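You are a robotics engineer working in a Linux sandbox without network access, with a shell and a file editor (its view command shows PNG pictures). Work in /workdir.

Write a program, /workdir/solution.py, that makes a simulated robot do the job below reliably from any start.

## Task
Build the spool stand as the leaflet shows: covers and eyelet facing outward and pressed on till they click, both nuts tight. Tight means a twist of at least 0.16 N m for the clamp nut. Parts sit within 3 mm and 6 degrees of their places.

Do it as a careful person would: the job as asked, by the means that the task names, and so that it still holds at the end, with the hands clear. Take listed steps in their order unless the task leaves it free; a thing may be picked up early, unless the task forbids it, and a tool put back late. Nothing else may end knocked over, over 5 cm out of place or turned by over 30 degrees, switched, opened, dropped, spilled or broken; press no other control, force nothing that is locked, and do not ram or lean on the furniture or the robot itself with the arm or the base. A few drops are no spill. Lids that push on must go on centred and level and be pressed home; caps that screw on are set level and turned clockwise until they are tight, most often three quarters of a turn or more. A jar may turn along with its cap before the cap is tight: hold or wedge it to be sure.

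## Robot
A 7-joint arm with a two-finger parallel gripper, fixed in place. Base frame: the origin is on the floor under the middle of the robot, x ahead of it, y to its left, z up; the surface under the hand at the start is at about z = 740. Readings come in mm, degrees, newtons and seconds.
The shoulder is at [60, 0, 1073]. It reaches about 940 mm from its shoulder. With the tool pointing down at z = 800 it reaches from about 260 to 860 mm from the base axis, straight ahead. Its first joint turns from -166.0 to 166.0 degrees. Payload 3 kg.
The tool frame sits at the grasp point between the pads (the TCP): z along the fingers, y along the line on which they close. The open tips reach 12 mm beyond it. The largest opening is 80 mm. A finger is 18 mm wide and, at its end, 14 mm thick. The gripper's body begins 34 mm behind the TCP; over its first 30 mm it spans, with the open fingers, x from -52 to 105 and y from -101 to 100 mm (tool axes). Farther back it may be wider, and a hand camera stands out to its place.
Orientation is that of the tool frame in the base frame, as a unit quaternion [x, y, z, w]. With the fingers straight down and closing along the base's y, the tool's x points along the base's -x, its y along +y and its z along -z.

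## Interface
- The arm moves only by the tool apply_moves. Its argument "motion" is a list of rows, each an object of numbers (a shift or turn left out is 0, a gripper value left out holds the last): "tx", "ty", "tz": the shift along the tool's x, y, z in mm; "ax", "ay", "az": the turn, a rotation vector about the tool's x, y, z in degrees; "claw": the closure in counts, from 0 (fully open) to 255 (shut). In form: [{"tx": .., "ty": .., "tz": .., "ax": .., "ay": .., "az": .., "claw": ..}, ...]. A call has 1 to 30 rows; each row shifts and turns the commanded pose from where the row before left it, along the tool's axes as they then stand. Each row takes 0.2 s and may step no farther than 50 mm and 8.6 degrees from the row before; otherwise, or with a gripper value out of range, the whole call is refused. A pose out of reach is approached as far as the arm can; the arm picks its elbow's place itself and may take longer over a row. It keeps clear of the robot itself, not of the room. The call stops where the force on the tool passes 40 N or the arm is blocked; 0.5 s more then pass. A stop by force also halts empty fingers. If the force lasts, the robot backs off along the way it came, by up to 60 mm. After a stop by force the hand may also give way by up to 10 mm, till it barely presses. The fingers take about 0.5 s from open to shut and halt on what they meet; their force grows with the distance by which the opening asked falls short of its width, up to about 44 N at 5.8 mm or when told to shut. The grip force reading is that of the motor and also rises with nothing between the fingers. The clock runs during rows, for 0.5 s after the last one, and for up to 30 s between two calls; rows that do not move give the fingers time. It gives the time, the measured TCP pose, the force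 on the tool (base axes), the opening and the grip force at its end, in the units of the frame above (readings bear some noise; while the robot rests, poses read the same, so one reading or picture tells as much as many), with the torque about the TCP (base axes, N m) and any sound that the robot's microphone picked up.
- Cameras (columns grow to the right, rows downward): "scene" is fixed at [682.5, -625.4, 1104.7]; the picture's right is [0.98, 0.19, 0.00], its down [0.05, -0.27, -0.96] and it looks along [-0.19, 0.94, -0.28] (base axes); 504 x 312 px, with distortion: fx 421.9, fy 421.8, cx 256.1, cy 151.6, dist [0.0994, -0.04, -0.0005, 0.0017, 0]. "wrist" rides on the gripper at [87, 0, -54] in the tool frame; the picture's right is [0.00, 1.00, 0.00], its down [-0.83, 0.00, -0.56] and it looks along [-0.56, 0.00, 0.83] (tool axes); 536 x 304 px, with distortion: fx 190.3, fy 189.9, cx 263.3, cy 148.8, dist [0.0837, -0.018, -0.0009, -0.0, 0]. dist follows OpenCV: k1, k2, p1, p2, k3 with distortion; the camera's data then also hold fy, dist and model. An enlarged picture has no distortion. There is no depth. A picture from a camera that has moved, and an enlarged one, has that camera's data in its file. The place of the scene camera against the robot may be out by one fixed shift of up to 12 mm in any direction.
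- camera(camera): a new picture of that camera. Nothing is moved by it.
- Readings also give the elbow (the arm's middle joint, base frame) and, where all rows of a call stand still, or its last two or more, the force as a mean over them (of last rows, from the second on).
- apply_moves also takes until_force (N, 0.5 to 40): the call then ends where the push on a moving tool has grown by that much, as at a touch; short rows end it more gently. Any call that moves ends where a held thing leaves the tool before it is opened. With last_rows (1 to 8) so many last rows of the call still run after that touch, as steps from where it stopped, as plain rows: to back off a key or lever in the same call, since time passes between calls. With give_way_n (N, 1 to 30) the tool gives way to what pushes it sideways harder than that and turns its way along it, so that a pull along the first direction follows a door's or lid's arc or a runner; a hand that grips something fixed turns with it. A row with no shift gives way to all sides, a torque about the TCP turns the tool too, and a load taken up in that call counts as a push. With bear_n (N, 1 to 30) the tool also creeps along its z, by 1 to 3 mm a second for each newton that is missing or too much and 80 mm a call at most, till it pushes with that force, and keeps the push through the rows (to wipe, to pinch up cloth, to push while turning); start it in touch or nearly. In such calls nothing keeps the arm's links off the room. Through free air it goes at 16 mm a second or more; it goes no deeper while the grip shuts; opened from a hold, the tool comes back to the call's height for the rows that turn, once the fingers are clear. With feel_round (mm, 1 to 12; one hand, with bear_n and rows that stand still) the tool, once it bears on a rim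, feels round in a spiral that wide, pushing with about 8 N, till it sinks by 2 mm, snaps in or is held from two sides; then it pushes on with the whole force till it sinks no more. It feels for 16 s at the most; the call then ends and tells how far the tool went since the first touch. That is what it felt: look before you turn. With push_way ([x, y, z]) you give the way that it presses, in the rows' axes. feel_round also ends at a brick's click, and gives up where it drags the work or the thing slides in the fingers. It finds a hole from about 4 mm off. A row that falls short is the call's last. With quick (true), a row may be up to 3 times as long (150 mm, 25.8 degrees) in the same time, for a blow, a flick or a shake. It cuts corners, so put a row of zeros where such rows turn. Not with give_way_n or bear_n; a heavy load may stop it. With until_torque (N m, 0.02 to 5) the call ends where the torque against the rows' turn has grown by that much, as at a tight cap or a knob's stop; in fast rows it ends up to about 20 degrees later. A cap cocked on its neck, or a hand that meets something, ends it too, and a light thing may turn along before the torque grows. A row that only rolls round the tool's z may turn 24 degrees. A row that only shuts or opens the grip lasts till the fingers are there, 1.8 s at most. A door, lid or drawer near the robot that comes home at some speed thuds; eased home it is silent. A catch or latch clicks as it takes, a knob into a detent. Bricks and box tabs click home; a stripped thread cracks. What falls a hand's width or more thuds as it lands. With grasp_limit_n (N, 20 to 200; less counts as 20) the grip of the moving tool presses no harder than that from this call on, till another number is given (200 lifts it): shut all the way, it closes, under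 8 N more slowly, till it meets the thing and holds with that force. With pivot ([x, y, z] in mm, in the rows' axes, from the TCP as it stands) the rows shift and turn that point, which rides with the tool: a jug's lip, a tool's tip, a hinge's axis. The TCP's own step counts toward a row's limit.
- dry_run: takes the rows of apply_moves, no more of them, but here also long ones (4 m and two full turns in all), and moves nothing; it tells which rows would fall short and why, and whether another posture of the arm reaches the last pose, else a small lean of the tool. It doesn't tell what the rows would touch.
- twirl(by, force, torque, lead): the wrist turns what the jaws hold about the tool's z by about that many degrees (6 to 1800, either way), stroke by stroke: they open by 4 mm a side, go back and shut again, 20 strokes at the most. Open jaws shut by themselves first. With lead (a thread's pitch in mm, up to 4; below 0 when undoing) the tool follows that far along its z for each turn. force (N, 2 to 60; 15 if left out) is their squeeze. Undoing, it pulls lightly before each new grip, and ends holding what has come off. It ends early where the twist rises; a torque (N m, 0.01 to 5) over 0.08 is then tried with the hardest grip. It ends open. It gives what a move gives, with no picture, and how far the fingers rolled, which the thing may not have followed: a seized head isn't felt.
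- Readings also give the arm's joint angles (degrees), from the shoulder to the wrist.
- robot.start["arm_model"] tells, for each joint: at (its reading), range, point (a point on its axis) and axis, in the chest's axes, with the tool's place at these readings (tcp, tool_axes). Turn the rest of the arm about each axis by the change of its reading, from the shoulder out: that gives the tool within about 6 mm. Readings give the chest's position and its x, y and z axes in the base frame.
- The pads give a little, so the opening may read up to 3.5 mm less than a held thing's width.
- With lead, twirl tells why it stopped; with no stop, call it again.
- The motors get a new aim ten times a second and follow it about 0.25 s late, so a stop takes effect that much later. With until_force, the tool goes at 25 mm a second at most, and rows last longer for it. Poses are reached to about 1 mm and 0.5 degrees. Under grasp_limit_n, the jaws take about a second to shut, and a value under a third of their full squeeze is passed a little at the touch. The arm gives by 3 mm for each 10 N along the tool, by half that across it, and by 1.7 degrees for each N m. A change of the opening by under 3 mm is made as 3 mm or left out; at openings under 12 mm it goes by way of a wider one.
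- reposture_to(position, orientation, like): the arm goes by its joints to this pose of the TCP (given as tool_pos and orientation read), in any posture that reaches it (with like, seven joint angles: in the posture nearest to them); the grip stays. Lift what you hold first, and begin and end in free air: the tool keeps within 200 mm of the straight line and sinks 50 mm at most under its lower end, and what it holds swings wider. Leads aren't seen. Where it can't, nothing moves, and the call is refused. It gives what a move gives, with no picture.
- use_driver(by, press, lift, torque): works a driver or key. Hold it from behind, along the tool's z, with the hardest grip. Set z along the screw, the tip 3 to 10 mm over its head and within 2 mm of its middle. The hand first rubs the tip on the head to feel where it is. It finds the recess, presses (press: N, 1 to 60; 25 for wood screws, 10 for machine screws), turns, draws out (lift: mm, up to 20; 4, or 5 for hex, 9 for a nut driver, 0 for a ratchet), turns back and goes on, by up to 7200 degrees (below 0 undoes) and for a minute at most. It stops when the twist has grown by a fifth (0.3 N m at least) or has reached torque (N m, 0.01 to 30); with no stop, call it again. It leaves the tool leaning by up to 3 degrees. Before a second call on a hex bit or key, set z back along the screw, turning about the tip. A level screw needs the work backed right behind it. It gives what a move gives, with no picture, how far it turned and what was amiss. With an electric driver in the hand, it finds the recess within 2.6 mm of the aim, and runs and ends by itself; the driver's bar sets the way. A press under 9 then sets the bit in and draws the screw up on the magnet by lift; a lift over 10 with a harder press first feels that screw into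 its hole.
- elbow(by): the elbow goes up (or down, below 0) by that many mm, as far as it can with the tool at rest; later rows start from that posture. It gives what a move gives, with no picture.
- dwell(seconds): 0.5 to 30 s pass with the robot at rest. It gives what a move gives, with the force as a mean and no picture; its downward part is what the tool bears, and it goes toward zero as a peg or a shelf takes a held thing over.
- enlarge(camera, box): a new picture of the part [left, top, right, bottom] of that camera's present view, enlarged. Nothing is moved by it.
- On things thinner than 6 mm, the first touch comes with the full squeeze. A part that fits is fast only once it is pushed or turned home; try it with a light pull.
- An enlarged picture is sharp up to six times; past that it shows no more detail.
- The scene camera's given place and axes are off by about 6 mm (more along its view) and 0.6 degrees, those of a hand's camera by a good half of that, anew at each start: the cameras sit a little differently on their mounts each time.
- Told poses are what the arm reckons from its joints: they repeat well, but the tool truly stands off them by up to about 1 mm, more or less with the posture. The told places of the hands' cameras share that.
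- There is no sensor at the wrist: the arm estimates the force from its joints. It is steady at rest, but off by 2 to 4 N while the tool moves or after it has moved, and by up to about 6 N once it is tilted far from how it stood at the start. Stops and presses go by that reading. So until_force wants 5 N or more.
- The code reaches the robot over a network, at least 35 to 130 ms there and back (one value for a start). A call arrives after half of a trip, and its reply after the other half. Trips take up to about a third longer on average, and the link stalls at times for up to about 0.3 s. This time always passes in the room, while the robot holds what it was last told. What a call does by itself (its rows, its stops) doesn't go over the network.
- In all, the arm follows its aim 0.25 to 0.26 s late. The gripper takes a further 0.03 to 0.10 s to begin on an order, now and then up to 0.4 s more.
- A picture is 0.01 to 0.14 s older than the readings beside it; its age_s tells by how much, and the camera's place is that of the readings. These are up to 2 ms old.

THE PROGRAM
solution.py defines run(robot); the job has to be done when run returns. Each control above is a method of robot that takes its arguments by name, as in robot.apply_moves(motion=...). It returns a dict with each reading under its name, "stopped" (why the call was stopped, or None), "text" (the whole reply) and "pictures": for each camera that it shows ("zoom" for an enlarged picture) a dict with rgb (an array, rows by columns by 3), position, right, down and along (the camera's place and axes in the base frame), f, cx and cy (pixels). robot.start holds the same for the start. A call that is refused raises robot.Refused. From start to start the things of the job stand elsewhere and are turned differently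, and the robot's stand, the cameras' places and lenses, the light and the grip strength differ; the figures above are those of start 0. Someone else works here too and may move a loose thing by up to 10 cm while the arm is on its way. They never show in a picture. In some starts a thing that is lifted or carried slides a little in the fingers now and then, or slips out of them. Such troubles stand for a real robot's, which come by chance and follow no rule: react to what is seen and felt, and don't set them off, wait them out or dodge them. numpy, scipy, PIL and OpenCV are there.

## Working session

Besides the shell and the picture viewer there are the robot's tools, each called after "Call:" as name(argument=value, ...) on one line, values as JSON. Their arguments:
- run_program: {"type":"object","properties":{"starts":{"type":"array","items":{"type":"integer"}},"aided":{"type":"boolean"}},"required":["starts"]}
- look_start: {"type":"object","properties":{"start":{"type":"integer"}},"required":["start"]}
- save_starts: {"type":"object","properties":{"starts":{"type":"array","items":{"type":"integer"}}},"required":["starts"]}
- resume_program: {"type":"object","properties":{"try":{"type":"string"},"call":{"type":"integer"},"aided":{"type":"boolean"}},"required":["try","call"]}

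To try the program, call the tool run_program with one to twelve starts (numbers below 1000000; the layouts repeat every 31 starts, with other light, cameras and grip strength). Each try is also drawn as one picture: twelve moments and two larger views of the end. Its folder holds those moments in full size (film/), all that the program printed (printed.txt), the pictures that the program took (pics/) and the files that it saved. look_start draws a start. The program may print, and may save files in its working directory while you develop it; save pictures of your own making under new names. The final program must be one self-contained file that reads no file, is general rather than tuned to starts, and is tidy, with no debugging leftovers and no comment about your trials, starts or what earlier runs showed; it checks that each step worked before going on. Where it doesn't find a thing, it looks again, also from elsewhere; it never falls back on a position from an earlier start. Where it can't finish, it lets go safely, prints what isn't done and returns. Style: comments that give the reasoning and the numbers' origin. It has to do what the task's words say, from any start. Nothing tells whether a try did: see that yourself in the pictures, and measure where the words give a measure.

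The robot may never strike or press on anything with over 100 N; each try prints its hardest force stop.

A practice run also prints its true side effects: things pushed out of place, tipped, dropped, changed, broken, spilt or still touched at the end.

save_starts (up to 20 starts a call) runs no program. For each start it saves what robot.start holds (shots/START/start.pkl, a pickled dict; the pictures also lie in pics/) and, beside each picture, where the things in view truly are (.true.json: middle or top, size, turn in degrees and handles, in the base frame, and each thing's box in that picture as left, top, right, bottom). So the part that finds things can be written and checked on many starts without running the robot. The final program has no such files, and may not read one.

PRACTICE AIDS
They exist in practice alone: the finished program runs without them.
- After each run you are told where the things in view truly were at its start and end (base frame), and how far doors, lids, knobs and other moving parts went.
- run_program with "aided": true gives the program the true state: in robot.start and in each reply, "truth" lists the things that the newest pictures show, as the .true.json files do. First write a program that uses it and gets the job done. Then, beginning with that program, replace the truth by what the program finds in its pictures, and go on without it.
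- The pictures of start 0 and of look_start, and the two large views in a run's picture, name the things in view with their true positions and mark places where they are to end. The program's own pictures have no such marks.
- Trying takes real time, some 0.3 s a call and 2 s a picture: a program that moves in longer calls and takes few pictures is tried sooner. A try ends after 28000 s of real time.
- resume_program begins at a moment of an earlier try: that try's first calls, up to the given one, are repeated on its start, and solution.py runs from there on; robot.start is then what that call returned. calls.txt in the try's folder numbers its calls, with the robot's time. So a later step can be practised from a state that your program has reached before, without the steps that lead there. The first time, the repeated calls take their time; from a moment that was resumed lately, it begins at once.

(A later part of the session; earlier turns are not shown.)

Call:
run_program(starts=[0,1,2,3,4,5,13,16,17,19])

```text
start 0: the program ran to its end; ended at 25 s after 42 calls; force stops 0; side effects: none; picture: runs/009_start0/film.png
truly, at the start (base frame, mm): spool stand base middle [524.0, 289.0, 767.0], turned -55.0 degrees; roller rail middle [425.0, 604.0, 756.0], turned 61.0 degrees; roller bearing middle [363.0, 364.0, 755.0], turned -46.0 degrees; roller bearing middle [325.0, 404.0, 755.0], turned -46.0 degrees; roller rail middle [833.0, 216.0, 754.0], turned -130.0 degrees; roller bearing middle [598.0, 108.0, 755.0], turned -38.0 degrees; roller bearing middle [642.0, 74.0, 755.0], turned -38.0 degrees; clamp bar middle [631.0, 3.0, 758.0], turned -38.0 degrees; filament guide middle [251.0, 391.0, 753.0], turned 44.0 degrees; rail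 cover middle [351.0, 477.0, 760.0], turned -46.0 degrees; clamp nut middle [429.0, 408.0, 754.0], turned -157.0 degrees; rail cover middle [712.0, 108.0, 760.0], turned -38.0 degrees; clamp nut middle [770.0, 17.0, 754.0], turned 28.0 degrees; guide eyelet middle [283.0, 343.0, 756.0], turned 71.0 degrees; stand clamp board middle [700.0, 92.0, 748.0], turned -38.0 degrees
truly, at the end (base frame, mm): spool stand base middle [524.0, 289.0, 767.0], turned -55.0 degrees; roller rail middle [425.0, 604.0, 756.0], turned 61.0 degrees; roller bearing middle [363.0, 364.0, 755.0], turned -46.0 degrees; roller bearing middle [325.0, 404.0, 755.0], turned -46.0 degrees; roller rail middle [833.0, 216.0, 754.0], turned -130.0 degrees; roller bearing middle [598.0, 108.0, 755.0], turned -38.0 degrees; roller bearing middle [642.0, 74.0, 755.0], turned -38.0 degrees; clamp bar middle [631.0, 3.0, 758.0], turned -38.0 degrees; filament guide middle [251.0, 391.0, 753.0], turned 44.0 degrees; rail cover middle [351.0, 477.0, 760.0], turned -46.0 degrees; clamp nut middle [429.0, 408.0, 754.0], turned -157.0 degrees; rail cover middle [712.0, 108.0, 760.0], turned -38.0 degrees; clamp nut middle [770.0, 17.0, 754.0], turned 28.0 degrees; guide eyelet middle [283.0, 343.0, 756.0], turned 71.0 degrees; stand rail board middle [337.0, 463.0, 748.0], turned -46.0 degrees; spool stand leaflet middle [720.0, 512.0, 873.0], turned -41.0 degrees
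[ 0.3 -0.3 -0.1] [0.18 0.07 0.05] [ 11.1   1.2  -5.6 121.2   0.4  69.5   0.2] [  6.   1.   0. 121.   0.  70.   1.] [53.]
[-0.8  0.4 -0.3] [-0.09 -0.22  0.25] [ 27.1   3.   11.8 119.1   0.   69.8   3.8] [ 39.   3.   0. 119.   1.  70.   3.] [55.]
[ 0.9  1.2 -0.1] [-0.22  0.09 -0.4 ] [ 43.5   8.6  28.  113.   -2.6  71.6   8.2] [ 70.   7.   0. 113.   1.  71.   5.] [61.]
[ 1.4 -0.6 -0.5] [ 0.29 -0.15  0.06] [ 27.   -9.1  12.2 143.6   2.9  45.    1.9] [ 39.  -9.   0. 143.  -0.  45.   4.] [31.]
    [-0.3  0.2 -0.5] [0.15 0.29 0.17]
    [-0.2  0.3  0. ] [-0.44 -0.14 -0.09]
    [-0.2  0.5  0.4] [ 0.22  0.07 -0.09]
    [ 0.2 -0.5  0.2] [ 0.22  0.07 -0.09]
    [-0.3  0.5  0.2] [-0.36  0.01  0.38]
[ 0.6  0.2 -0.1] [ 0.11  0.03 -0.09] [ 26.6  -4.2  12.8 145.3   1.6  38.7   3.3] [ 39.  -4.   0. 145.  -0.  39.   4.] [29.]
    [-0.4  0.  -0.1] [ 0.14 -0.07 -0.2 ]
    [-0.4  0.  -0.2] [ 0.14 -0.07 -0.2 ]
    [ 0.8 -0.7 -0.2] [-0.44 -0.14  0.28]
    [-0.6  0.5  0. ] [ 0.11  0.03 -0.2 ]
    [ 0.3 -0.1 -0.2] [ 0.14 -0.07  0.38]
[0.1 0.  0.3] [-0.07  0.22 -0.2 ] [ 26.4  -0.5  12.9 146.1   0.4  34.6   4.3] [ 39.  -1.   0. 146.  -0.  34.   4.] [28.]
    [0.  0.  0.4] [-0.07  0.22 -0.34]
    [-0.1 -0.1 -0.4] [ 0.1  -0.33  0.28]
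    [ 0.  -0.1 -0.4] [-0.07  0.22  0.17]
    [0.2 0.  0.9] [ 0.07 -0.22 -0.09]
    [ 0.  -0.3 -0.4] [ 0.07 -0.22 -0.09]

start 1: the program ran to its end; ended at 25 s after 42 calls; force stops 0; side effects: none; picture: runs/009_start1/film.png
truly, at the start (base frame, mm): spool stand base middle [532.0, 293.0, 767.0], turned 54.0 degrees; roller rail middle [428.0, 590.0, 756.0], turned 61.0 degrees; roller bearing middle [354.0, 367.0, 755.0], turned -45.0 degrees; roller bearing middle [315.0, 406.0, 755.0], turned -45.0 degrees; roller rail middle [801.0, 153.0, 757.0], turned -12.0 degrees; roller bearing middle [613.0, 116.0, 755.0], turned -47.0 degrees; roller bearing middle [651.0, 76.0, 755.0], turned -47.0 degrees; clamp bar middle [630.0, 8.0, 758.0], turned -47.0 degrees; filament guide middle [241.0, 395.0, 753.0], turned 88.0 degrees; rail cover middle [341.0, 480.0, 760.0], turned -45.0 degrees; clamp nut middle [162.0, 440.0, 754.0], turned 7.0 degrees; rail cover middle [726.0, 98.0, 760.0], turned -47.0 degrees; clamp nut middle [708.0, 3.0, 754.0], turned 103.0 degrees; guide eyelet middle [340.0, 326.0, 756.0], turned 12.0 degrees; stand rail board middle [326.0, 466.0, 748.0], turned -45.0 degrees; teal t-shirt middle [176.0, 709.0, 784.0], its own corners (two of the hem, then the upper outer ends) [[248.0, 648.0, 743.0], [155.0, 703.0, 742.0], [324.0, 743.0, 752.0], [183.0, 618.0, 741.0]], the middle of its top edge [121.0, 810.0, 745.0], 12% lying open
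truly, at the end (base frame, mm): spool stand base middle [532.0, 293.0, 767.0], turned 54.0 degrees; roller rail middle [428.0, 590.0, 756.0], turned 61.0 degrees; roller bearing middle [354.0, 367.0, 755.0], turned -45.0 degrees; roller bearing middle [315.0, 406.0, 755.0], turned -45.0 degrees; roller rail middle [801.0, 153.0, 757.0], turned -12.0 degrees; roller bearing middle [613.0, 116.0, 755.0], turned -47.0 degrees; roller bearing middle [651.0, 76.0, 755.0], turned -47.0 degrees; clamp bar middle [630.0, 8.0, 758.0], turned -47.0 degrees; filament guide middle [241.0, 395.0, 753.0], turned 88.0 degrees; rail cover middle [341.0, 480.0, 760.0], turned -45.0 degrees; clamp nut middle [162.0, 440.0, 754.0], turned 7.0 degrees; rail cover middle [726.0, 98.0, 760.0], turned -47.0 degrees; clamp nut middle [708.0, 3.0, 754.0], turned 103.0 degrees; guide eyelet middle [340.0, 326.0, 756.0], turned 12.0 degrees; stand rail board middle [326.0, 466.0, 748.0], turned -45.0 degrees; stand clamp board middle [711.0, 85.0, 748.0], turned -47.0 degrees
[ 0.2 -0.3  0.4] [-0.15  0.07  0.2 ] [ 44.4   1.6 -39.1 121.2   1.   69.7  -0.4] [  6.   1.   0. 121.   0.  70.   1.] [53.]
[-0.1  0.8  0.1] [ 0.08 -0.2  -0.38] [ 57.6   3.3 -19.3 118.9   2.   69.8   2.8] [ 39.   3.   0. 119.   1.  70.   3.] [55.]
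[-0.1 -0.7  1. ] [0.23 0.14 0.18] [ 80.2   7.1 -10.1 113.7   2.5  71.2   3.7] [ 70.   7.   0. 113.   1.  71.   5.] [61.]
[ 0.5 -0.6  0.7] [-0.18  0.18  0.02] [ 61.8  -9.5 -22.6 143.2  -5.1  46.    8.1] [ 39.  -9.   0. 144.  -0.  45.   4.] [30.]
    [-0.1  0.8 -0.4] [-0.26 -0.32  0.06]
    [ 0.3 -0.6 -0.2] [0.29 0.21 0.02]
    [-1.  -0.6  0.5] [-0.07  0.22  0.06]
    [-0.1  0.7 -0.1] [-0.22 -0.43 -0.45]
    [ 0.4 -0.5 -0.1] [0.29 0.21 0.17]
[-0.3  0.3  0.5] [-0.03  0.11  0.17] [ 61.7  -4.6 -22.5 145.2  -2.8  39.2   6.4] [ 39.  -4.   0. 145.  -0.  39.   4.] [29.]
    [ 0.6  0.3 -0.6] [-0.03  0.11  0.17]
    [-0.3 -0.5  0.2] [-0.15 -0.29 -0.2 ]
    [-0.4  0.3  0.1] [-0.07 -0.14 -0.2 ]
    [0.8 0.3 0.2] [0.4  0.25 0.28]
    [-0.3 -0.6  0.1] [-0.12 -0.4  -0.2 ]
[-0.2 -0.4 -0.4] [-0.18  0.18 -0.2 ] [ 61.5  -0.5 -22.2 146.1  -0.2  34.6   4.7] [ 39.  -1.   0. 146.  -0.  34.   4.] [28.]
    [-0.4  0.6 -0.2] [-0.18  0.18  0.28]
    [ 0.8 -0.2 -0.4] [0.4  0.25 0.28]
    [-0.3 -0.1  0.8] [-0.04 -0.25 -0.31]
    [-0.6 -0.1 -0.3] [-0.04 -0.25 -0.2 ]
    [-0.6 -0.2 -0.3] [-0.18  0.18  0.28]

start 2: the program ran to its end; ended at 24 s after 42 calls; force stops 0; side effects: none; picture: runs/009_start2/film.png
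truly, at the start (base frame, mm): spool stand base middle [548.0, 478.0, 767.0], turned -39.0 degrees; roller rail middle [424.0, 712.0, 757.0], turned 129.0 degrees; roller bearing middle [394.0, 544.0, 755.0], turned -46.0 degrees; roller bearing middle [356.0, 584.0, 755.0], turned -46.0 degrees; roller rail middle [846.0, 352.0, 757.0], turned -71.0 degrees; roller bearing middle [644.0, 330.0, 755.0], turned -58.0 degrees; roller bearing middle [673.0, 283.0, 755.0], turned -58.0 degrees; clamp bar middle [639.0, 221.0, 758.0], turned -58.0 degrees; filament guide middle [264.0, 575.0, 753.0], turned 161.0 degrees; rail cover middle [383.0, 657.0, 760.0], turned -46.0 degrees; clamp nut middle [374.0, 783.0, 754.0], turned -118.0 degrees; rail cover middle [752.0, 291.0, 760.0], turned -58.0 degrees; clamp nut middle [797.0, 185.0, 754.0], turned -140.0 degrees; guide eyelet middle [328.0, 606.0, 756.0], turned 39.0 degrees; stand clamp board middle [734.0, 280.0, 748.0], turned -58.0 degrees; stand rail board middle [368.0, 643.0, 748.0], turned -46.0 degrees
truly, at the end (base frame, mm): spool stand base middle [548.0, 478.0, 767.0], turned -39.0 degrees; roller rail middle [424.0, 712.0, 757.0], turned 129.0 degrees; roller bearing middle [394.0, 544.0, 755.0], turned -46.0 degrees; roller bearing middle [356.0, 584.0, 755.0], turned -46.0 degrees; roller rail middle [846.0, 352.0, 757.0], turned -71.0 degrees; roller bearing middle [644.0, 330.0, 755.0], turned -58.0 degrees; roller bearing middle [673.0, 283.0, 755.0], turned -58.0 degrees; clamp bar middle [639.0, 221.0, 758.0], turned -58.0 degrees; filament guide middle [264.0, 575.0, 753.0], turned 161.0 degrees; rail cover middle [383.0, 657.0, 760.0], turned -46.0 degrees; clamp nut middle [374.0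, 783.0, 754.0], turned -118.0 degrees; rail cover middle [752.0, 291.0, 760.0], turned -58.0 degrees; clamp nut middle [797.0, 185.0, 754.0], turned -140.0 degrees; guide eyelet middle [328.0, 606.0, 756.0], turned 39.0 degrees; stand clamp board middle [734.0, 280.0, 748.0], turned -58.0 degrees; stand rail board middle [368.0, 643.0, 748.0], turned -46.0 degrees
[-0.3 -0.4  0.2] [ 0.19 -0.05  0.05] [ 22.2   1.1 -16.8 121.4   0.6  69.5   0. ] [  6.   1.   0. 121.   0.  70.   0.] [53.]
[ 0.6  0.7 -0.7] [-0.36  0.17  0.03] [ 37.3   3.5   1.3 118.5   0.5  70.3   3.4] [ 39.   3.   0. 119.   1.  70.   3.] [55.]
[0.1 1.3 0.1] [ 0.02 -0.01 -0.05] [ 52.7   7.8  18.4 113.3  -1.2  71.1   6.8] [ 70.   7.   0. 113.   1.  71.   5.] [61.]
[-0.1 -1.4 -0.5] [ 0.33  0.1  -0.2 ] [ 41.1  -9.   -2.  143.8   0.   45.1   4.4] [ 39.  -9.  -0. 143.  -0.  45.   4.] [31.]
    [-0.5  0.  -0.1] [-0.25  0.04 -0.2 ]
    [0.2 0.1 0.1] [-0.08 -0.51  0.28]
    [ 0.2  0.1 -0.1] [ 0.22  0.07 -0.2 ]
    [0.2 0.1 0. ] [-0.25  0.04  0.28]
    [ 0.3  0.  -0.1] [ 0.22  0.07 -0.2 ]
[-0.1 -0.4  0.4] [-0.14  0.07  0.17] [ 40.9  -4.3  -1.5 145.3  -0.4  39.1   4.4] [ 39.  -4.  -0. 145.  -0.  39.   4.] [29.]
    [-0.4 -0.3  0.2] [-0.03  0.11  0.17]
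    [ 0.6  0.9 -0.7] [-0.14  0.07 -0.45]
    [-0.2 -0.3  0.6] [0.47 0.03 0.17]
    [-0.2 -0.2  0.5] [-0.11 -0.03  0.17]
    [-0.3 -0.5 -0.7] [-0.03  0.11  0.06]
[ 0.3  0.7 -0.3] [-0.12 -0.4  -0.45] [ 40.7  -0.4  -1.2 146.2  -0.6  34.    5.3] [ 39.  -1.  -0. 146.  -0.  34.   4.] [28.]
    [ 0.4 -0.6 -0.1] [-0.14  0.07  0.02]
    [0.4 0.  0.6] [-0.14  0.07  0.02]
    [-0.4  0.8 -0.4] [0.44 0.14 0.17]
    [-0.3 -0.6  0.6] [-0.12 -0.4   0.17]
    [-0.2  0.4 -0.8] [-0.14  0.07  0.17]

start 3: the program ran to its end; ended at 23 s after 42 calls; force stops 0; side effects: none; picture: runs/009_start3/film.png
truly, at the start (base frame, mm): spool stand base middle [539.0, 340.0, 767.0], turned 131.0 degrees; roller rail middle [471.0, 696.0, 749.0], turned -126.0 degrees; roller bearing middle [374.0, 449.0, 755.0], turned -35.0 degrees; roller bearing middle [329.0, 481.0, 755.0], turned -35.0 degrees; roller rail middle [837.0, 242.0, 754.0], turned 75.0 degrees; roller bearing middle [597.0, 155.0, 755.0], turned -45.0 degrees; roller bearing middle [636.0, 116.0, 755.0], turned -45.0 degrees; clamp bar middle [616.0, 47.0, 758.0], turned -45.0 degrees; filament guide middle [277.0, 425.0, 753.0], turned -80.0 degrees; rail cover middle [342.0, 559.0, 760.0], turned -35.0 degrees; clamp nut middle [309.0, 523.0, 754.0], turned -77.0 degrees; rail cover middle [710.0, 140.0, 760.0], turned -45.0 degrees; clamp nut middle [736.0, 46.0, 754.0], turned -7.0 degrees; guide eyelet middle [409.0, 504.0, 756.0], turned 100.0 degrees; stand clamp board middle [696.0, 126.0, 748.0], turned -45.0 degrees
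truly, at the end (base frame, mm): spool stand base middle [539.0, 340.0, 767.0], turned 131.0 degrees; roller rail middle [471.0, 696.0, 749.0], turned -126.0 degrees; roller bearing middle [374.0, 449.0, 755.0], turned -35.0 degrees; roller bearing middle [329.0, 481.0, 755.0], turned -35.0 degrees; roller rail middle [837.0, 242.0, 754.0], turned 75.0 degrees; roller bearing middle [597.0, 155.0, 755.0], turned -45.0 degrees; roller bearing middle [636.0, 116.0, 755.0], turned -45.0 degrees; clamp bar middle [616.0, 47.0, 758.0], turned -45.0 degrees; filament guide middle [277.0, 425.0, 753.0], turned -80.0 degrees; rail cover middle [342.0, 559.0, 760.0], turned -35.0 degrees; clamp nut middle [309.0, 523.0, 754.0], turned -77.0 degrees; rail cover middle [710.0, 140.0, 760.0], turned -45.0 degrees; clamp nut middle [736.0, 46.0, 754.0], turned -7.0 degrees; guide eyelet middle [409.0, 504.0, 756.0], turned 100.0 degrees; stand rail board middle [330.0, 542.0, 748.0], turned -35.0 degrees; stand clamp board middle [696.0, 126.0, 748.0], turned -45.0 degrees
[ 0.  -0.  -0.3] [-0.03  0.07  0.19] [  2.7   1.2   2.9 121.3   0.   69.6   0.3] [  6.   1.   0. 121.   0.  70.   1.] [53.]
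[0.2 0.2 0.6] [-0.19 -0.03 -0.12] [ 19.4   3.4  19.6 118.7  -0.5  70.2   4.4] [ 39.   3.   0. 119.   1.  70.   3.] [55.]
[ 0.2  0.8 -0.4] [ 0.25 -0.15 -0.11] [ 36.5   8.8  35.4 113.5  -3.8  71.    8.8] [ 70.   7.   0. 113.   1.  71.   5.] [61.]
[ 0.2 -0.9  0.1] [-0.03  0.11  0.17] [ 20.3  -9.4  19.  143.4   4.3  45.7   0.9] [ 39.  -9.   0. 143.   0.  45.   4.] [31.]
    [-0.1  0.5 -0.5] [-0.03  0.11  0.17]
    [0.  0.5 0.8] [-0.03  0.11 -0.45]
    [ 0.1 -0.2 -0.3] [ 0.1  -0.33  0.17]
    [ 0.1 -0.2 -0.4] [-0.03  0.11  0.17]
    [ 0.1 -0.5  0.7] [-0.03  0.11  0.17]
[ 0.1  0.7 -0.1] [ 0.03 -0.11 -0.31] [ 19.9  -4.4  19.7 145.3   2.3  38.8   3.1] [ 39.  -4.   0. 145.   0.  39.   4.] [29.]
    [ 0.3 -0.4 -0.3] [ 0.03 -0.11  0.06]
    [ 0.1  0.6 -0.1] [ 0.03 -0.11  0.17]
    [-0.9 -0.4 -0.2] [-0.07  0.22 -0.2 ]
    [0.2 0.1 0. ] [-0.07  0.22 -0.09]
    [0.  0.  0.1] [ 0.1  -0.33 -0.09]
[ 0.4 -0.1  0.7] [-0.18  0.18  0.17] [ 19.6  -0.5  19.7 146.    0.4  34.7   3.9] [ 39.  -0.   0. 146.   0.  34.   4.] [28.]
    [-0.6 -0.5 -0.4] [-0.18  0.18  0.17]
    [ 0.   0.2 -0.3] [ 0.1  -0.33 -0.34]
    [0.1 0.2 0.7] [-0.14  0.07  0.17]
    [-0.1  0.  -0.8] [ 0.62 -0.05  0.17]
    [0.  0.2 0.4] [-0.18  0.18 -0.31]

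start 4: the program ran to its end; ended at 23 s after 42 calls; force stops 0; side effects: none; picture: runs/009_start4/film.png
truly, at the start (base frame, mm): spool stand base middle [562.0, 380.0, 767.0], turned -36.0 degrees; roller rail middle [447.0, 661.0, 757.0], turned 117.0 degrees; roller bearing middle [396.0, 464.0, 755.0], turned -48.0 degrees; roller bearing middle [359.0, 504.0, 755.0], turned -48.0 degrees; roller rail middle [897.0, 301.0, 756.0], turned -101.0 degrees; roller bearing middle [692.0, 215.0, 755.0], turned -47.0 degrees; roller bearing middle [729.0, 175.0, 755.0], turned -47.0 degrees; clamp bar middle [708.0, 107.0, 758.0], turned -47.0 degrees; filament guide middle [229.0, 514.0, 753.0], turned 122.0 degrees; rail cover middle [387.0, 578.0, 760.0], turned -48.0 degrees; clamp nut middle [303.0, 535.0, 754.0], turned -142.0 degrees; rail cover middle [804.0, 198.0, 760.0], turned -47.0 degrees; clamp nut middle [737.0, 127.0, 754.0], turned -147.0 degrees; guide eyelet middle [456.0, 516.0, 756.0], turned 2.0 degrees; stand rail board middle [372.0, 564.0, 748.0], turned -48.0 degrees
truly, at the end (base frame, mm): spool stand base middle [562.0, 380.0, 767.0], turned -36.0 degrees; roller rail middle [447.0, 661.0, 757.0], turned 117.0 degrees; roller bearing middle [396.0, 464.0, 755.0], turned -48.0 degrees; roller bearing middle [359.0, 504.0, 755.0], turned -48.0 degrees; roller rail middle [897.0, 301.0, 756.0], turned -101.0 degrees; roller bearing middle [692.0, 215.0, 755.0], turned -47.0 degrees; roller bearing middle [729.0, 175.0, 755.0], turned -47.0 degrees; clamp bar middle [708.0, 107.0, 758.0], turned -47.0 degrees; filament guide middle [229.0, 514.0, 753.0], turned 122.0 degrees; rail cover middle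 [387.0, 578.0, 760.0], turned -48.0 degrees; clamp nut middle [303.0, 535.0, 754.0], turned -142.0 degrees; rail cover middle [804.0, 198.0, 760.0], turned -47.0 degrees; clamp nut middle [737.0, 127.0, 754.0], turned -147.0 degrees; guide eyelet middle [456.0, 516.0, 756.0], turned 2.0 degrees; stand rail board middle [372.0, 564.0, 748.0], turned -48.0 degrees; stand clamp board middle [790.0, 184.0, 748.0], turned -47.0 degrees
[-0.2 -0.  -0.4] [ 0.15  0.07 -0.29] [ 22.    1.3 -16.6 121.3   0.7  69.6   0.2] [  6.   1.   0. 121.   0.  70.   1.] [53.]
[-2.  -0.7 -0.2] [-0.09 -0.22  0.25] [ 37.2   2.7   1.6 119.4   0.5  69.8   3.4] [ 39.   3.   0. 119.   1.  70.   3.] [55.]
[0.3 0.2 0.1] [-0.03  0.1   0.1 ] [ 52.6   7.7  18.6 113.4  -1.2  71.2   6.6] [ 70.   7.   0. 113.   1.  71.   5.] [61.]
[-0.6 -1.3 -0.5] [0.07 0.14 0.17] [ 4.070e+01 -9.000e+00 -1.500e+00  1.436e+02 -1.000e-01  4.550e+01
  4.300e+00] [ 39.  -9.  -0. 143.   0.  45.   4.] [31.]
    [0.3 1.1 0.2] [0.07 0.14 0.17]
    [-0.2 -0.3  0.4] [ 0.21 -0.29 -0.34]
    [ 0.4 -0.3  0.4] [-0.33 -0.1   0.17]
    [-0.5  0.3 -0.6] [ 0.11  0.03 -0.2 ]
    [-0.3 -0.1 -0.5] [-0.03  0.11 -0.2 ]
[-0.4  0.3  0.4] [0.   0.   0.28] [ 4.050e+01 -4.300e+00 -1.100e+00  1.454e+02 -1.000e-01  3.890e+01
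  4.100e+00] [ 39.  -4.  -0. 145.   0.  39.   4.] [29.]
    [ 1.  -0.5  0.4] [ 0.   0.  -0.2]
    [-0.3  0.1 -0.5] [0.   0.   0.28]
    [-0.3 -0.1  0.4] [ 0.   0.  -0.2]
    [ 0.4  0.3 -0.2] [ 0.   0.  -0.2]
    [ 0.3  0.4 -0.1] [0.   0.   0.28]
[-0.3 -0.3  0. ] [-0.03  0.11 -0.2 ] [ 40.2  -0.6  -0.9 146.3   0.   34.4   4.5] [ 39.  -1.  -0. 146.   0.  34.   4.] [28.]
    [-0.3 -0.3  0.1] [0.   0.   0.28]
    [0.1 0.  0.3] [-0.03  0.11 -0.2 ]
    [0.  0.1 0.3] [ 0.   0.  -0.2]
    [ 0.1 -0.1 -0.5] [0.   0.   0.28]
    [ 0.4 -0.1  0.4] [0.   0.   0.28]

start 5: the program ran to its end; ended at 26 s after 42 calls; force stops 0; side effects: none; picture: runs/009_start5/film.png
truly, at the start (base frame, mm): spool stand base middle [569.0, 380.0, 767.0], turned -43.0 degrees; roller rail middle [477.0, 725.0, 754.0], turned -89.0 degrees; roller bearing middle [373.0, 483.0, 755.0], turned -53.0 degrees; roller bearing middle [340.0, 526.0, 755.0], turned -53.0 degrees; roller rail middle [850.0, 269.0, 757.0], turned 161.0 degrees; roller bearing middle [659.0, 241.0, 755.0], turned -48.0 degrees; roller bearing middle [696.0, 201.0, 755.0], turned -48.0 degrees; clamp bar middle [674.0, 133.0, 758.0], turned -48.0 degrees; filament guide middle [252.0, 481.0, 753.0], turned -147.0 degrees; rail cover middle [374.0, 597.0, 760.0], turned -53.0 degrees; clamp nut middle [426.0, 524.0, 754.0], turned -156.0 degrees; rail cover middle [771.0, 222.0, 760.0], turned -48.0 degrees; clamp nut middle [814.0, 111.0, 754.0], turned 120.0 degrees; guide eyelet middle [313.0, 486.0, 756.0], turned 24.0 degrees
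truly, at the end (base frame, mm): spool stand base middle [569.0, 380.0, 767.0], turned -43.0 degrees; roller rail middle [477.0, 725.0, 754.0], turned -89.0 degrees; roller bearing middle [373.0, 483.0, 755.0], turned -53.0 degrees; roller bearing middle [340.0, 526.0, 755.0], turned -53.0 degrees; roller rail middle [850.0, 269.0, 757.0], turned 161.0 degrees; roller bearing middle [659.0, 241.0, 755.0], turned -48.0 degrees; roller bearing middle [696.0, 201.0, 755.0], turned -48.0 degrees; clamp bar middle [674.0, 133.0, 758.0], turned -48.0 degrees; filament guide middle [252.0, 481.0, 753.0], turned -147.0 degrees; rail cover middle [374.0, 597.0, 760.0], turned -53.0 degrees; clamp nut middle [426.0, 524.0, 754.0], turned -156.0 degrees; rail cover middle [771.0, 222.0, 760.0], turned -48.0 degrees; clamp nut middle [814.0, 111.0, 754.0], turned 120.0 degrees; guide eyelet middle [313.0, 486.0, 756.0], turned 24.0 degrees; stand rail board middle [358.0, 584.0, 748.0], turned -53.0 degrees; stand clamp board middle [756.0, 209.0, 748.0], turned -48.0 degrees
[-0.6  1.  -0. ] [-0.05  0.07  0.08] [  0.7   1.2   5.  121.3   0.   69.6   0.6] [  6.   1.   0. 121.   0.  70.   1.] [53.]
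[ 1.6 -1.4  0.1] [-0.01 -0.21 -0.12] [ 17.4   3.3  21.3 118.9  -0.5  69.8   4.1] [ 39.   3.   0. 119.   1.  70.   3.] [55.]
[-1.6  0.1  0.4] [-0.02  0.11  0.2 ] [ 34.9   9.   37.2 113.4  -4.   71.5   8.9] [ 70.   7.   0. 113.   1.  71.   5.] [61.]
[ 0.1  1.  -0.1] [-0.11 -0.03 -0.09] [ 18.7  -9.3  20.8 143.3   4.5  45.6   1.2] [ 39.  -9.   0. 143.   0.  45.   4.] [31.]
    [ 0.1 -0.4  0.1] [-0.11 -0.03 -0.09]
    [ 0.1 -0.5  0. ] [ 0.26  0.32 -0.09]
    [-0.7  0.2  0.2] [ 0.25 -0.4   0.38]
    [-0.7  0.2  0.1] [-0.14  0.07 -0.09]
    [ 1.   0.2 -0.2] [-0.03  0.11 -0.09]
[-0.2 -0.2  0. ] [-0.11 -0.03 -0.09] [ 18.3  -4.6  21.2 145.4   2.6  39.    2.6] [ 39.  -4.   0. 145.   0.  39.   4.] [29.]
    [-0.3 -0.2 -0.1] [-0.14  0.07 -0.09]
    [ 0.5  0.3 -0.1] [-0.14  0.07 -0.09]
    [-0.3 -0.6  0. ] [ 0.21 -0.29  0.38]
    [0.4 0.2 0. ] [ 0.26  0.32 -0.09]
    [0.2 0.4 0.1] [-0.11 -0.03 -0.09]
[-0.9 -0.1  0.2] [-0.11 -0.03 -0.09] [ 18.1  -0.6  21.4 146.3   0.3  34.4   4.3] [ 39.  -1.   0. 146.   0.  34.   4.] [28.]
    [ 0.9 -0.2  0.1] [-0.11 -0.03 -0.09]
    [-0.8 -0.3  0.3] [-0.11 -0.03 -0.09]
    [ 0.2  0.6 -1. ] [0.37 0.36 0.38]
    [-0.3 -0.3  0.9] [-0.08 -0.51  0.02]
    [ 0.3  0.2 -0.6] [-0.07  0.22 -0.09]

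start 13: the program ran to its end; ended at 24 s after 42 calls; force stops 0; side effects: none; picture: runs/009_start13/film.png
truly, at the start (base frame, mm): spool stand base middle [596.0, 391.0, 767.0], turned -46.0 degrees; roller rail middle [474.0, 638.0, 757.0], turned -175.0 degrees; roller bearing middle [430.0, 437.0, 755.0], turned -45.0 degrees; roller bearing middle [391.0, 476.0, 755.0], turned -45.0 degrees; roller rail middle [861.0, 229.0, 757.0], turned -70.0 degrees; roller bearing middle [656.0, 171.0, 755.0], turned -49.0 degrees; roller bearing middle [692.0, 130.0, 755.0], turned -49.0 degrees; clamp bar middle [668.0, 63.0, 758.0], turned -49.0 degrees; filament guide middle [346.0, 435.0, 753.0], turned -22.0 degrees; rail cover middle [416.0, 550.0, 760.0], turned -45.0 degrees; clamp nut middle [257.0, 472.0, 754.0], turned -138.0 degrees; rail cover middle [768.0, 149.0, 760.0], turned -49.0 degrees; clamp nut middle [776.0, 10.0, 754.0], turned -2.0 degrees; guide eyelet middle [586.0, 542.0, 756.0], turned -139.0 degrees
truly, at the end (base frame, mm): spool stand base middle [596.0, 391.0, 767.0], turned -46.0 degrees; roller rail middle [474.0, 638.0, 757.0], turned -175.0 degrees; roller bearing middle [430.0, 437.0, 755.0], turned -45.0 degrees; roller bearing middle [391.0, 476.0, 755.0], turned -45.0 degrees; roller rail middle [861.0, 229.0, 757.0], turned -70.0 degrees; roller bearing middle [656.0, 171.0, 755.0], turned -49.0 degrees; roller bearing middle [692.0, 130.0, 755.0], turned -49.0 degrees; clamp bar middle [668.0, 63.0, 758.0], turned -49.0 degrees; filament guide middle [346.0, 435.0, 753.0], turned -22.0 degrees; rail cover middle [416.0, 550.0, 760.0], turned -45.0 degrees; clamp nut middle [257.0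, 472.0, 754.0], turned -138.0 degrees; rail cover middle [768.0, 149.0, 760.0], turned -49.0 degrees; clamp nut middle [776.0, 10.0, 754.0], turned -2.0 degrees; guide eyelet middle [586.0, 542.0, 756.0], turned -139.0 degrees; stand rail board middle [402.0, 536.0, 748.0], turned -45.0 degrees; stand clamp board middle [752.0, 136.0, 748.0], turned -49.0 degrees
[-0.2 -0.  -0.6] [-0.17  0.05 -0.03] [  5.9   1.3  -0.3 121.3   0.   69.6   0.7] [  6.   1.   0. 121.   0.  70.   0.] [53.]
[-0.2 -0.1  1.6] [ 0.13 -0.29 -0.13] [ 2.23e+01  2.90e+00  1.66e+01  1.19e+02 -1.00e-01  6.98e+01  4.00e+00] [ 39.   3.   0. 119.   1.  70.   3.] [55.]
[-0.6 -0.2  1. ] [-0.06  0.36  0.08] [ 39.1   8.6  32.6 113.2  -3.1  71.7   8.1] [ 70.   7.   0. 113.   1.  71.   5.] [61.]
[ 0.9 -0.2 -0.1] [ 0.25 -0.04  0.02] [ 22.9  -9.2  16.4 143.5   4.   45.2   1.3] [ 39.  -9.  -0. 143.  -0.  45.   4.] [31.]
    [-0.6  0.7  0.3] [-0.12 -0.4   0.02]
    [-0.1 -0.3  0. ] [0.12 0.4  0.02]
    [0.7 0.3 0.1] [-0.15 -0.29  0.02]
    [-0.9  0.2  0.3] [-0.11 -0.03  0.02]
    [ 0.8 -0.3 -0.8] [0.44 0.14 0.02]
[-0.7  0.3  0.1] [-0.25  0.4   0.02] [ 22.6  -4.3  17.  145.1   2.   39.5   3. ] [ 39.  -4.  -0. 145.  -0.  39.   4.] [29.]
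    [-0.3 -0.7  0.2] [-0.07 -0.14  0.02]
    [ 0.6 -0.3 -0.1] [-0.11 -0.03  0.02]
    [0.2 0.6 0. ] [-0.11 -0.03  0.02]
    [-0.6  0.   0.2] [-0.07 -0.14  0.02]
    [ 0.6 -0.3  0. ] [0.44 0.14 0.02]
[-0.9  0.2 -0.1] [ 0.03 -0.11  0.02] [ 22.4  -0.7  17.2 146.4   0.2  34.2   4.4] [ 39.  -1.  -0. 146.  -0.  34.   4.] [28.]
    [ 0.4 -0.2 -0.1] [-0.11 -0.03  0.02]
    [ 0.3 -0.1  0. ] [ 0.03 -0.11  0.02]
    [0.  0.7 0. ] [ 0.03 -0.11  0.02]
    [-0.7 -0.1 -0.1] [-0.29  0.15 -0.34]
    [ 0.6 -0.2 -0.1] [0.33 0.47 0.28]

start 16: the program ran to its end; ended at 23 s after 42 calls; force stops 0; side effects: none; picture: runs/009_start16/film.png
truly, at the start (base frame, mm): spool stand base middle [435.0, 471.0, 767.0], turned 53.0 degrees; roller rail middle [267.0, 691.0, 757.0], turned 113.0 degrees; roller bearing middle [218.0, 508.0, 755.0], turned -45.0 degrees; roller bearing middle [179.0, 547.0, 755.0], turned -45.0 degrees; roller rail middle [660.0, 295.0, 757.0], turned -45.0 degrees; roller bearing middle [493.0, 255.0, 755.0], turned -45.0 degrees; roller bearing middle [532.0, 216.0, 755.0], turned -45.0 degrees; clamp bar middle [513.0, 147.0, 758.0], turned -45.0 degrees; filament guide middle [83.0, 540.0, 753.0], turned 11.0 degrees; rail cover middle [204.0, 621.0, 760.0], turned -45.0 degrees; clamp nut middle [268.0, 538.0, 754.0], turned 136.0 degrees; rail cover middle [606.0, 241.0, 760.0], turned -45.0 degrees; clamp nut middle [730.0, 224.0, 754.0], turned 172.0 degrees; guide eyelet middle [179.0, 742.0, 756.0], turned 24.0 degrees; stand clamp board middle [592.0, 227.0, 748.0], turned -45.0 degrees
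truly, at the end (base frame, mm): spool stand base middle [435.0, 471.0, 767.0], turned 53.0 degrees; roller rail middle [267.0, 691.0, 757.0], turned 113.0 degrees; roller bearing middle [218.0, 508.0, 755.0], turned -45.0 degrees; roller bearing middle [179.0, 547.0, 755.0], turned -45.0 degrees; roller rail middle [660.0, 295.0, 757.0], turned -45.0 degrees; roller bearing middle [493.0, 255.0, 755.0], turned -45.0 degrees; roller bearing middle [532.0, 216.0, 755.0], turned -45.0 degrees; clamp bar middle [513.0, 147.0, 758.0], turned -45.0 degrees; filament guide middle [83.0, 540.0, 753.0], turned 11.0 degrees; rail cover middle [204.0, 621.0, 760.0], turned -45.0 degrees; clamp nut middle [268.0, 538.0, 754.0], turned 136.0 degrees; rail cover middle [606.0, 241.0, 760.0], turned -45.0 degrees; clamp nut middle [730.0, 224.0, 754.0], turned 172.0 degrees; guide eyelet middle [179.0, 742.0, 756.0], turned 24.0 degrees; stand clamp board middle [592.0, 227.0, 748.0], turned -45.0 degrees; stand rail board middle [190.0, 607.0, 748.0], turned -45.0 degrees
[-0.2 -0.4 -0.4] [-0.16  0.07  0.09] [ 3.600e+00  1.200e+00  2.000e+00  1.213e+02 -1.000e-01  6.960e+01
  7.000e-01] [  6.   1.   0. 121.   0.  70.   0.] [53.]
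[0.1 1.3 1.7] [-0.01 -0.21 -0.12] [ 20.2   3.2  18.8 118.7  -0.3  70.    4.2] [ 39.   3.   0. 119.   1.  70.   3.] [55.]
[-0.5 -1.1  1.3] [0.39 0.1  0.18] [ 37.1   8.2  34.6 113.9  -3.2  70.9   8.1] [ 70.   7.   0. 113.   1.  71.   5.] [61.]
[ 0.  -0.7 -0.2] [-0.4   0.12  0.02] [ 21.   -9.3  18.4 143.3   3.8  45.9   1.5] [ 39.  -9.  -0. 143.   0.  45.   4.] [31.]
    [-0.3 -0.2 -0.2] [0.07 0.14 0.02]
    [ 0.5 -0.1  0.4] [ 0.21 -0.29  0.17]
    [-0.5  0.   0.4] [ 0.07  0.14 -0.56]
    [ 0.6  0.2 -0.6] [-0.4   0.12  0.06]
    [-0.4 -0.1  0.6] [ 0.21 -0.29  0.02]
[ 0.   0.2 -0.7] [0.07 0.14 0.02] [ 20.7  -4.3  18.8 145.3   2.5  39.    2.5] [ 39.  -4.  -0. 145.   0.  39.   4.] [29.]
    [-0.1  0.   0.5] [0.07 0.14 0.02]
    [-0.3  0.1 -0.7] [0.07 0.14 0.02]
    [-0.2  0.4  0.5] [-0.37 -0.36  0.02]
    [0.1 0.2 0.3] [0.07 0.14 0.02]
    [ 0.1 -0.3 -0.7] [0.07 0.14 0.17]
[0.5 0.1 0.3] [ 0.07 -0.22  0.17] [ 20.4  -0.6  19.  146.3   0.2  34.    4.2] [ 39.  -1.  -0. 146.   0.  34.   4.] [28.]
    [-0.4 -0.1  0.3] [-0.03  0.11 -0.31]
    [-0.3 -0.1  0.3] [-0.03  0.11 -0.31]
    [ 0.7 -0.1 -0.7] [0.07 0.14 0.17]
    [-0.5  0.   0.2] [ 0.14 -0.44  0.17]
    [-0.3  0.1  0.2] [0.07 0.14 0.17]

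start 17: the program ran to its end; ended at 26 s after 42 calls; force stops 0; side effects: none; picture: runs/009_start17/film.png
truly, at the start (base frame, mm): spool stand base middle [547.0, 373.0, 767.0], turned -35.0 degrees; roller rail middle [421.0, 664.0, 757.0], turned 146.0 degrees; roller bearing middle [383.0, 465.0, 755.0], turned -45.0 degrees; roller bearing middle [344.0, 504.0, 755.0], turned -45.0 degrees; roller rail middle [835.0, 262.0, 757.0], turned -144.0 degrees; roller bearing middle [638.0, 231.0, 755.0], turned -47.0 degrees; roller bearing middle [676.0, 191.0, 755.0], turned -47.0 degrees; clamp bar middle [654.0, 123.0, 758.0], turned -47.0 degrees; filament guide middle [307.0, 473.0, 753.0], turned 41.0 degrees; rail cover middle [369.0, 578.0, 760.0], turned -45.0 degrees; clamp nut middle [434.0, 512.0, 754.0], turned -3.0 degrees; rail cover middle [751.0, 213.0, 760.0], turned -47.0 degrees; clamp nut middle [560.0, 190.0, 754.0], turned -146.0 degrees; guide eyelet middle [501.0, 527.0, 756.0], turned 16.0 degrees; stand rail board middle [355.0, 564.0, 748.0], turned -45.0 degrees
truly, at the end (base frame, mm): spool stand base middle [547.0, 373.0, 767.0], turned -35.0 degrees; roller rail middle [421.0, 664.0, 757.0], turned 146.0 degrees; roller bearing middle [383.0, 465.0, 755.0], turned -45.0 degrees; roller bearing middle [344.0, 504.0, 755.0], turned -45.0 degrees; roller rail middle [835.0, 262.0, 757.0], turned -144.0 degrees; roller bearing middle [638.0, 231.0, 755.0], turned -47.0 degrees; roller bearing middle [676.0, 191.0, 755.0], turned -47.0 degrees; clamp bar middle [654.0, 123.0, 758.0], turned -47.0 degrees; filament guide middle [307.0, 473.0, 753.0], turned 41.0 degrees; rail cover middle [369.0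, 578.0, 760.0], turned -45.0 degrees; clamp nut middle [434.0, 512.0, 754.0], turned -3.0 degrees; rail cover middle [751.0, 213.0, 760.0], turned -47.0 degrees; clamp nut middle [560.0, 190.0, 754.0], turned -146.0 degrees; guide eyelet middle [501.0, 527.0, 756.0], turned 16.0 degrees; stand rail board middle [355.0, 564.0, 748.0], turned -45.0 degrees; stand clamp board middle [736.0, 199.0, 748.0], turned -47.0 degrees
[0.1 0.5 0.1] [0.2  0.19 0.28] [ 45.2   1.7 -39.9 121.1   1.3  69.8  -0.6] [  6.   1.   0. 121.   0.  70.   1.] [53.]
[ 1.6 -0.3 -1.1] [-0.54 -0.14 -0.3 ] [ 58.3   3.7 -20.  118.6   1.6  70.2   2.9] [ 39.   3.   0. 119.   1.  70.   3.] [55.]
[-1.1  0.9  1.2] [ 0.22  0.1  -0.13] [ 80.7   7.3 -10.6 113.5   2.7  71.1   4. ] [ 70.   7.   0. 113.   1.  71.   5.] [61.]
[ 1.2 -0.2 -0.5] [0.22 0.07 0.17] [ 62.3  -9.5 -23.2 143.3  -4.9  45.4   7.8] [ 39.  -9.   0. 143.  -0.  45.   4.] [31.]
    [-0.3  0.2  0.7] [-0.26 -0.32  0.17]
    [-0.3  0.  -0.5] [0.22 0.07 0.17]
    [ 0.1  0.4 -0.3] [ 0.11  0.03 -0.45]
    [-0.1  0.4  0.2] [-0.26 -0.32  0.06]
    [-0.1  0.2  0.1] [0.22 0.07 0.17]
[ 0.4 -0.5  0.2] [-0.14  0.44  0.17] [ 62.2  -4.5 -23.2 145.   -2.5  39.5   5.9] [ 39.  -4.   0. 145.  -0.  39.   4.] [29.]
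    [-0.4 -0.2  0.3] [-0.26 -0.32 -0.45]
    [-0.3 -0.2 -0.8] [0.22 0.07 0.17]
    [-0.3 -0.1  0.2] [0.22 0.07 0.17]
    [0.4 0.3 0.3] [ 0.14 -0.07  0.17]
    [ 0.2 -0.5 -0.8] [-0.51  0.08 -0.45]
[0.7 0.1 1.1] [0.22 0.07 0.06] [ 62.1  -0.7 -22.8 146.2  -0.2  34.4   4.3] [ 39.  -1.   0. 146.  -0.  34.   4.] [28.]
    [-0.9  0.3  0. ] [0.11 0.03 0.06]
    [0.5 0.3 0. ] [-0.26 -0.32  0.17]
    [-0.3 -0.5  0.2] [0.22 0.07 0.17]
    [-0.3 -0.4 -1.1] [-0.14  0.44 -0.45]
    [0.5 0.2 0.2] [-0.26 -0.32  0.17]

start 19: the program ran to its end; ended at 26 s after 42 calls; force stops 0; side effects: none; picture: runs/009_start19/film.png
truly, at the start (base frame, mm): spool stand base middle [637.0, 464.0, 767.0], turned 45.0 degrees; roller rail middle [445.0, 697.0, 757.0], turned 82.0 degrees; roller bearing middle [419.0, 505.0, 755.0], turned -35.0 degrees; roller bearing middle [374.0, 537.0, 755.0], turned -35.0 degrees; roller rail middle [878.0, 286.0, 757.0], turned 85.0 degrees; roller bearing middle [687.0, 263.0, 755.0], turned -51.0 degrees; roller bearing middle [722.0, 220.0, 755.0], turned -51.0 degrees; clamp bar middle [696.0, 154.0, 758.0], turned -51.0 degrees; filament guide middle [304.0, 511.0, 753.0], turned 55.0 degrees; rail cover middle [386.0, 615.0, 760.0], turned -35.0 degrees; clamp nut middle [321.0, 575.0, 754.0], turned -35.0 degrees; rail cover middle [798.0, 238.0, 760.0], turned -51.0 degrees; clamp nut middle [812.0, 104.0, 754.0], turned 124.0 degrees; guide eyelet middle [343.0, 464.0, 756.0], turned 30.0 degrees; stand rail board middle [375.0, 598.0, 748.0], turned -35.0 degrees
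truly, at the end (base frame, mm): spool stand base middle [637.0, 464.0, 767.0], turned 45.0 degrees; roller rail middle [445.0, 697.0, 757.0], turned 82.0 degrees; roller bearing middle [419.0, 505.0, 755.0], turned -35.0 degrees; roller bearing middle [374.0, 537.0, 755.0], turned -35.0 degrees; roller rail middle [878.0, 286.0, 757.0], turned 85.0 degrees; roller bearing middle [687.0, 263.0, 755.0], turned -51.0 degrees; roller bearing middle [722.0, 220.0, 755.0], turned -51.0 degrees; clamp bar middle [696.0, 154.0, 758.0], turned -51.0 degrees; filament guide middle [304.0, 511.0, 753.0], turned 55.0 degrees; rail cover middle [386.0, 615.0, 760.0], turned -35.0 degrees; clamp nut middle [321.0, 575.0, 754.0], turned -35.0 degrees; rail cover middle [798.0, 238.0, 760.0], turned -51.0 degrees; clamp nut middle [812.0, 104.0, 754.0], turned 124.0 degrees; guide eyelet middle [343.0, 464.0, 756.0], turned 30.0 degrees; stand rail board middle [375.0, 598.0, 748.0], turned -35.0 degrees; stand clamp board middle [783.0, 225.0, 748.0], turned -51.0 degrees
[-0.2 -0.5 -0.2] [-0.17  0.05 -0.03] [ 24.    1.3 -18.5 121.2   0.4  69.7   0.3] [  6.   1.   0. 121.   0.  70.   1.] [53.]
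[-0.   0.6  0.4] [ 0.44 -0.07  0.05] [ 38.9   2.9  -0.3 119.1   1.   69.7   3. ] [ 39.   3.   0. 119.   1.  70.   3.] [55.]
[ 0.3  0.2 -0.2] [-0.23 -0.04 -0.04] [ 54.2   7.8  16.9 113.2  -1.   71.4   6.7] [ 70.   7.   0. 113.   1.  71.   5.] [61.]
[ 0.  -0.3 -0.3] [ 0.07  0.14 -0.2 ] [ 42.6  -8.8  -3.3 143.4  -0.6  45.5   4.9] [ 39.  -9.   0. 143.  -0.  45.   4.] [31.]
    [-0.2  0.5 -0.3] [ 0.07  0.14 -0.09]
    [0.  0.  0.2] [ 0.07 -0.22  0.17]
    [0.1 0.  0.3] [ 0.07 -0.22  0.17]
    [ 0.1 -0.1 -0.1] [-0.1   0.33 -0.34]
    [ 0.   0.  -0.1] [ 0.07 -0.22  0.17]
[-0.3 -0.8 -0.1] [-0.54  0.19  0.17] [ 42.3  -4.2  -2.9 145.2  -0.7  39.3   4.7] [ 39.  -4.   0. 145.   0.  39.   4.] [29.]
    [ 0.1  0.8 -0.3] [ 0.29 -0.15 -0.2 ]
    [ 0.3 -0.6  0.7] [ 0.4  -0.12 -0.09]
    [-1.   0.5 -0.3] [-0.21  0.29 -0.09]
    [ 0.7 -0.1  0. ] [-0.22 -0.07  0.38]
    [-0.5 -0.2  0.1] [-0.07 -0.14 -0.09]
[ 0.3  0.1 -0.3] [ 0.22  0.07 -0.09] [ 42.1  -0.5  -2.8 146.3   0.3  34.1   4.2] [ 39.  -1.   0. 146.   0.  34.   4.] [28.]
    [ 0.2  0.  -0.2] [ 0.22  0.07 -0.09]
    [ 0.2  0.1 -0.2] [-0.33 -0.1  -0.09]
    [-0.2 -0.2  0.1] [ 0.25 -0.04  0.38]
    [-0.1 -0.1  0.2] [-0.33 -0.1  -0.09]
    [ 0.  -0.2  0.1] [ 0.12  0.4  -0.2 ]
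```

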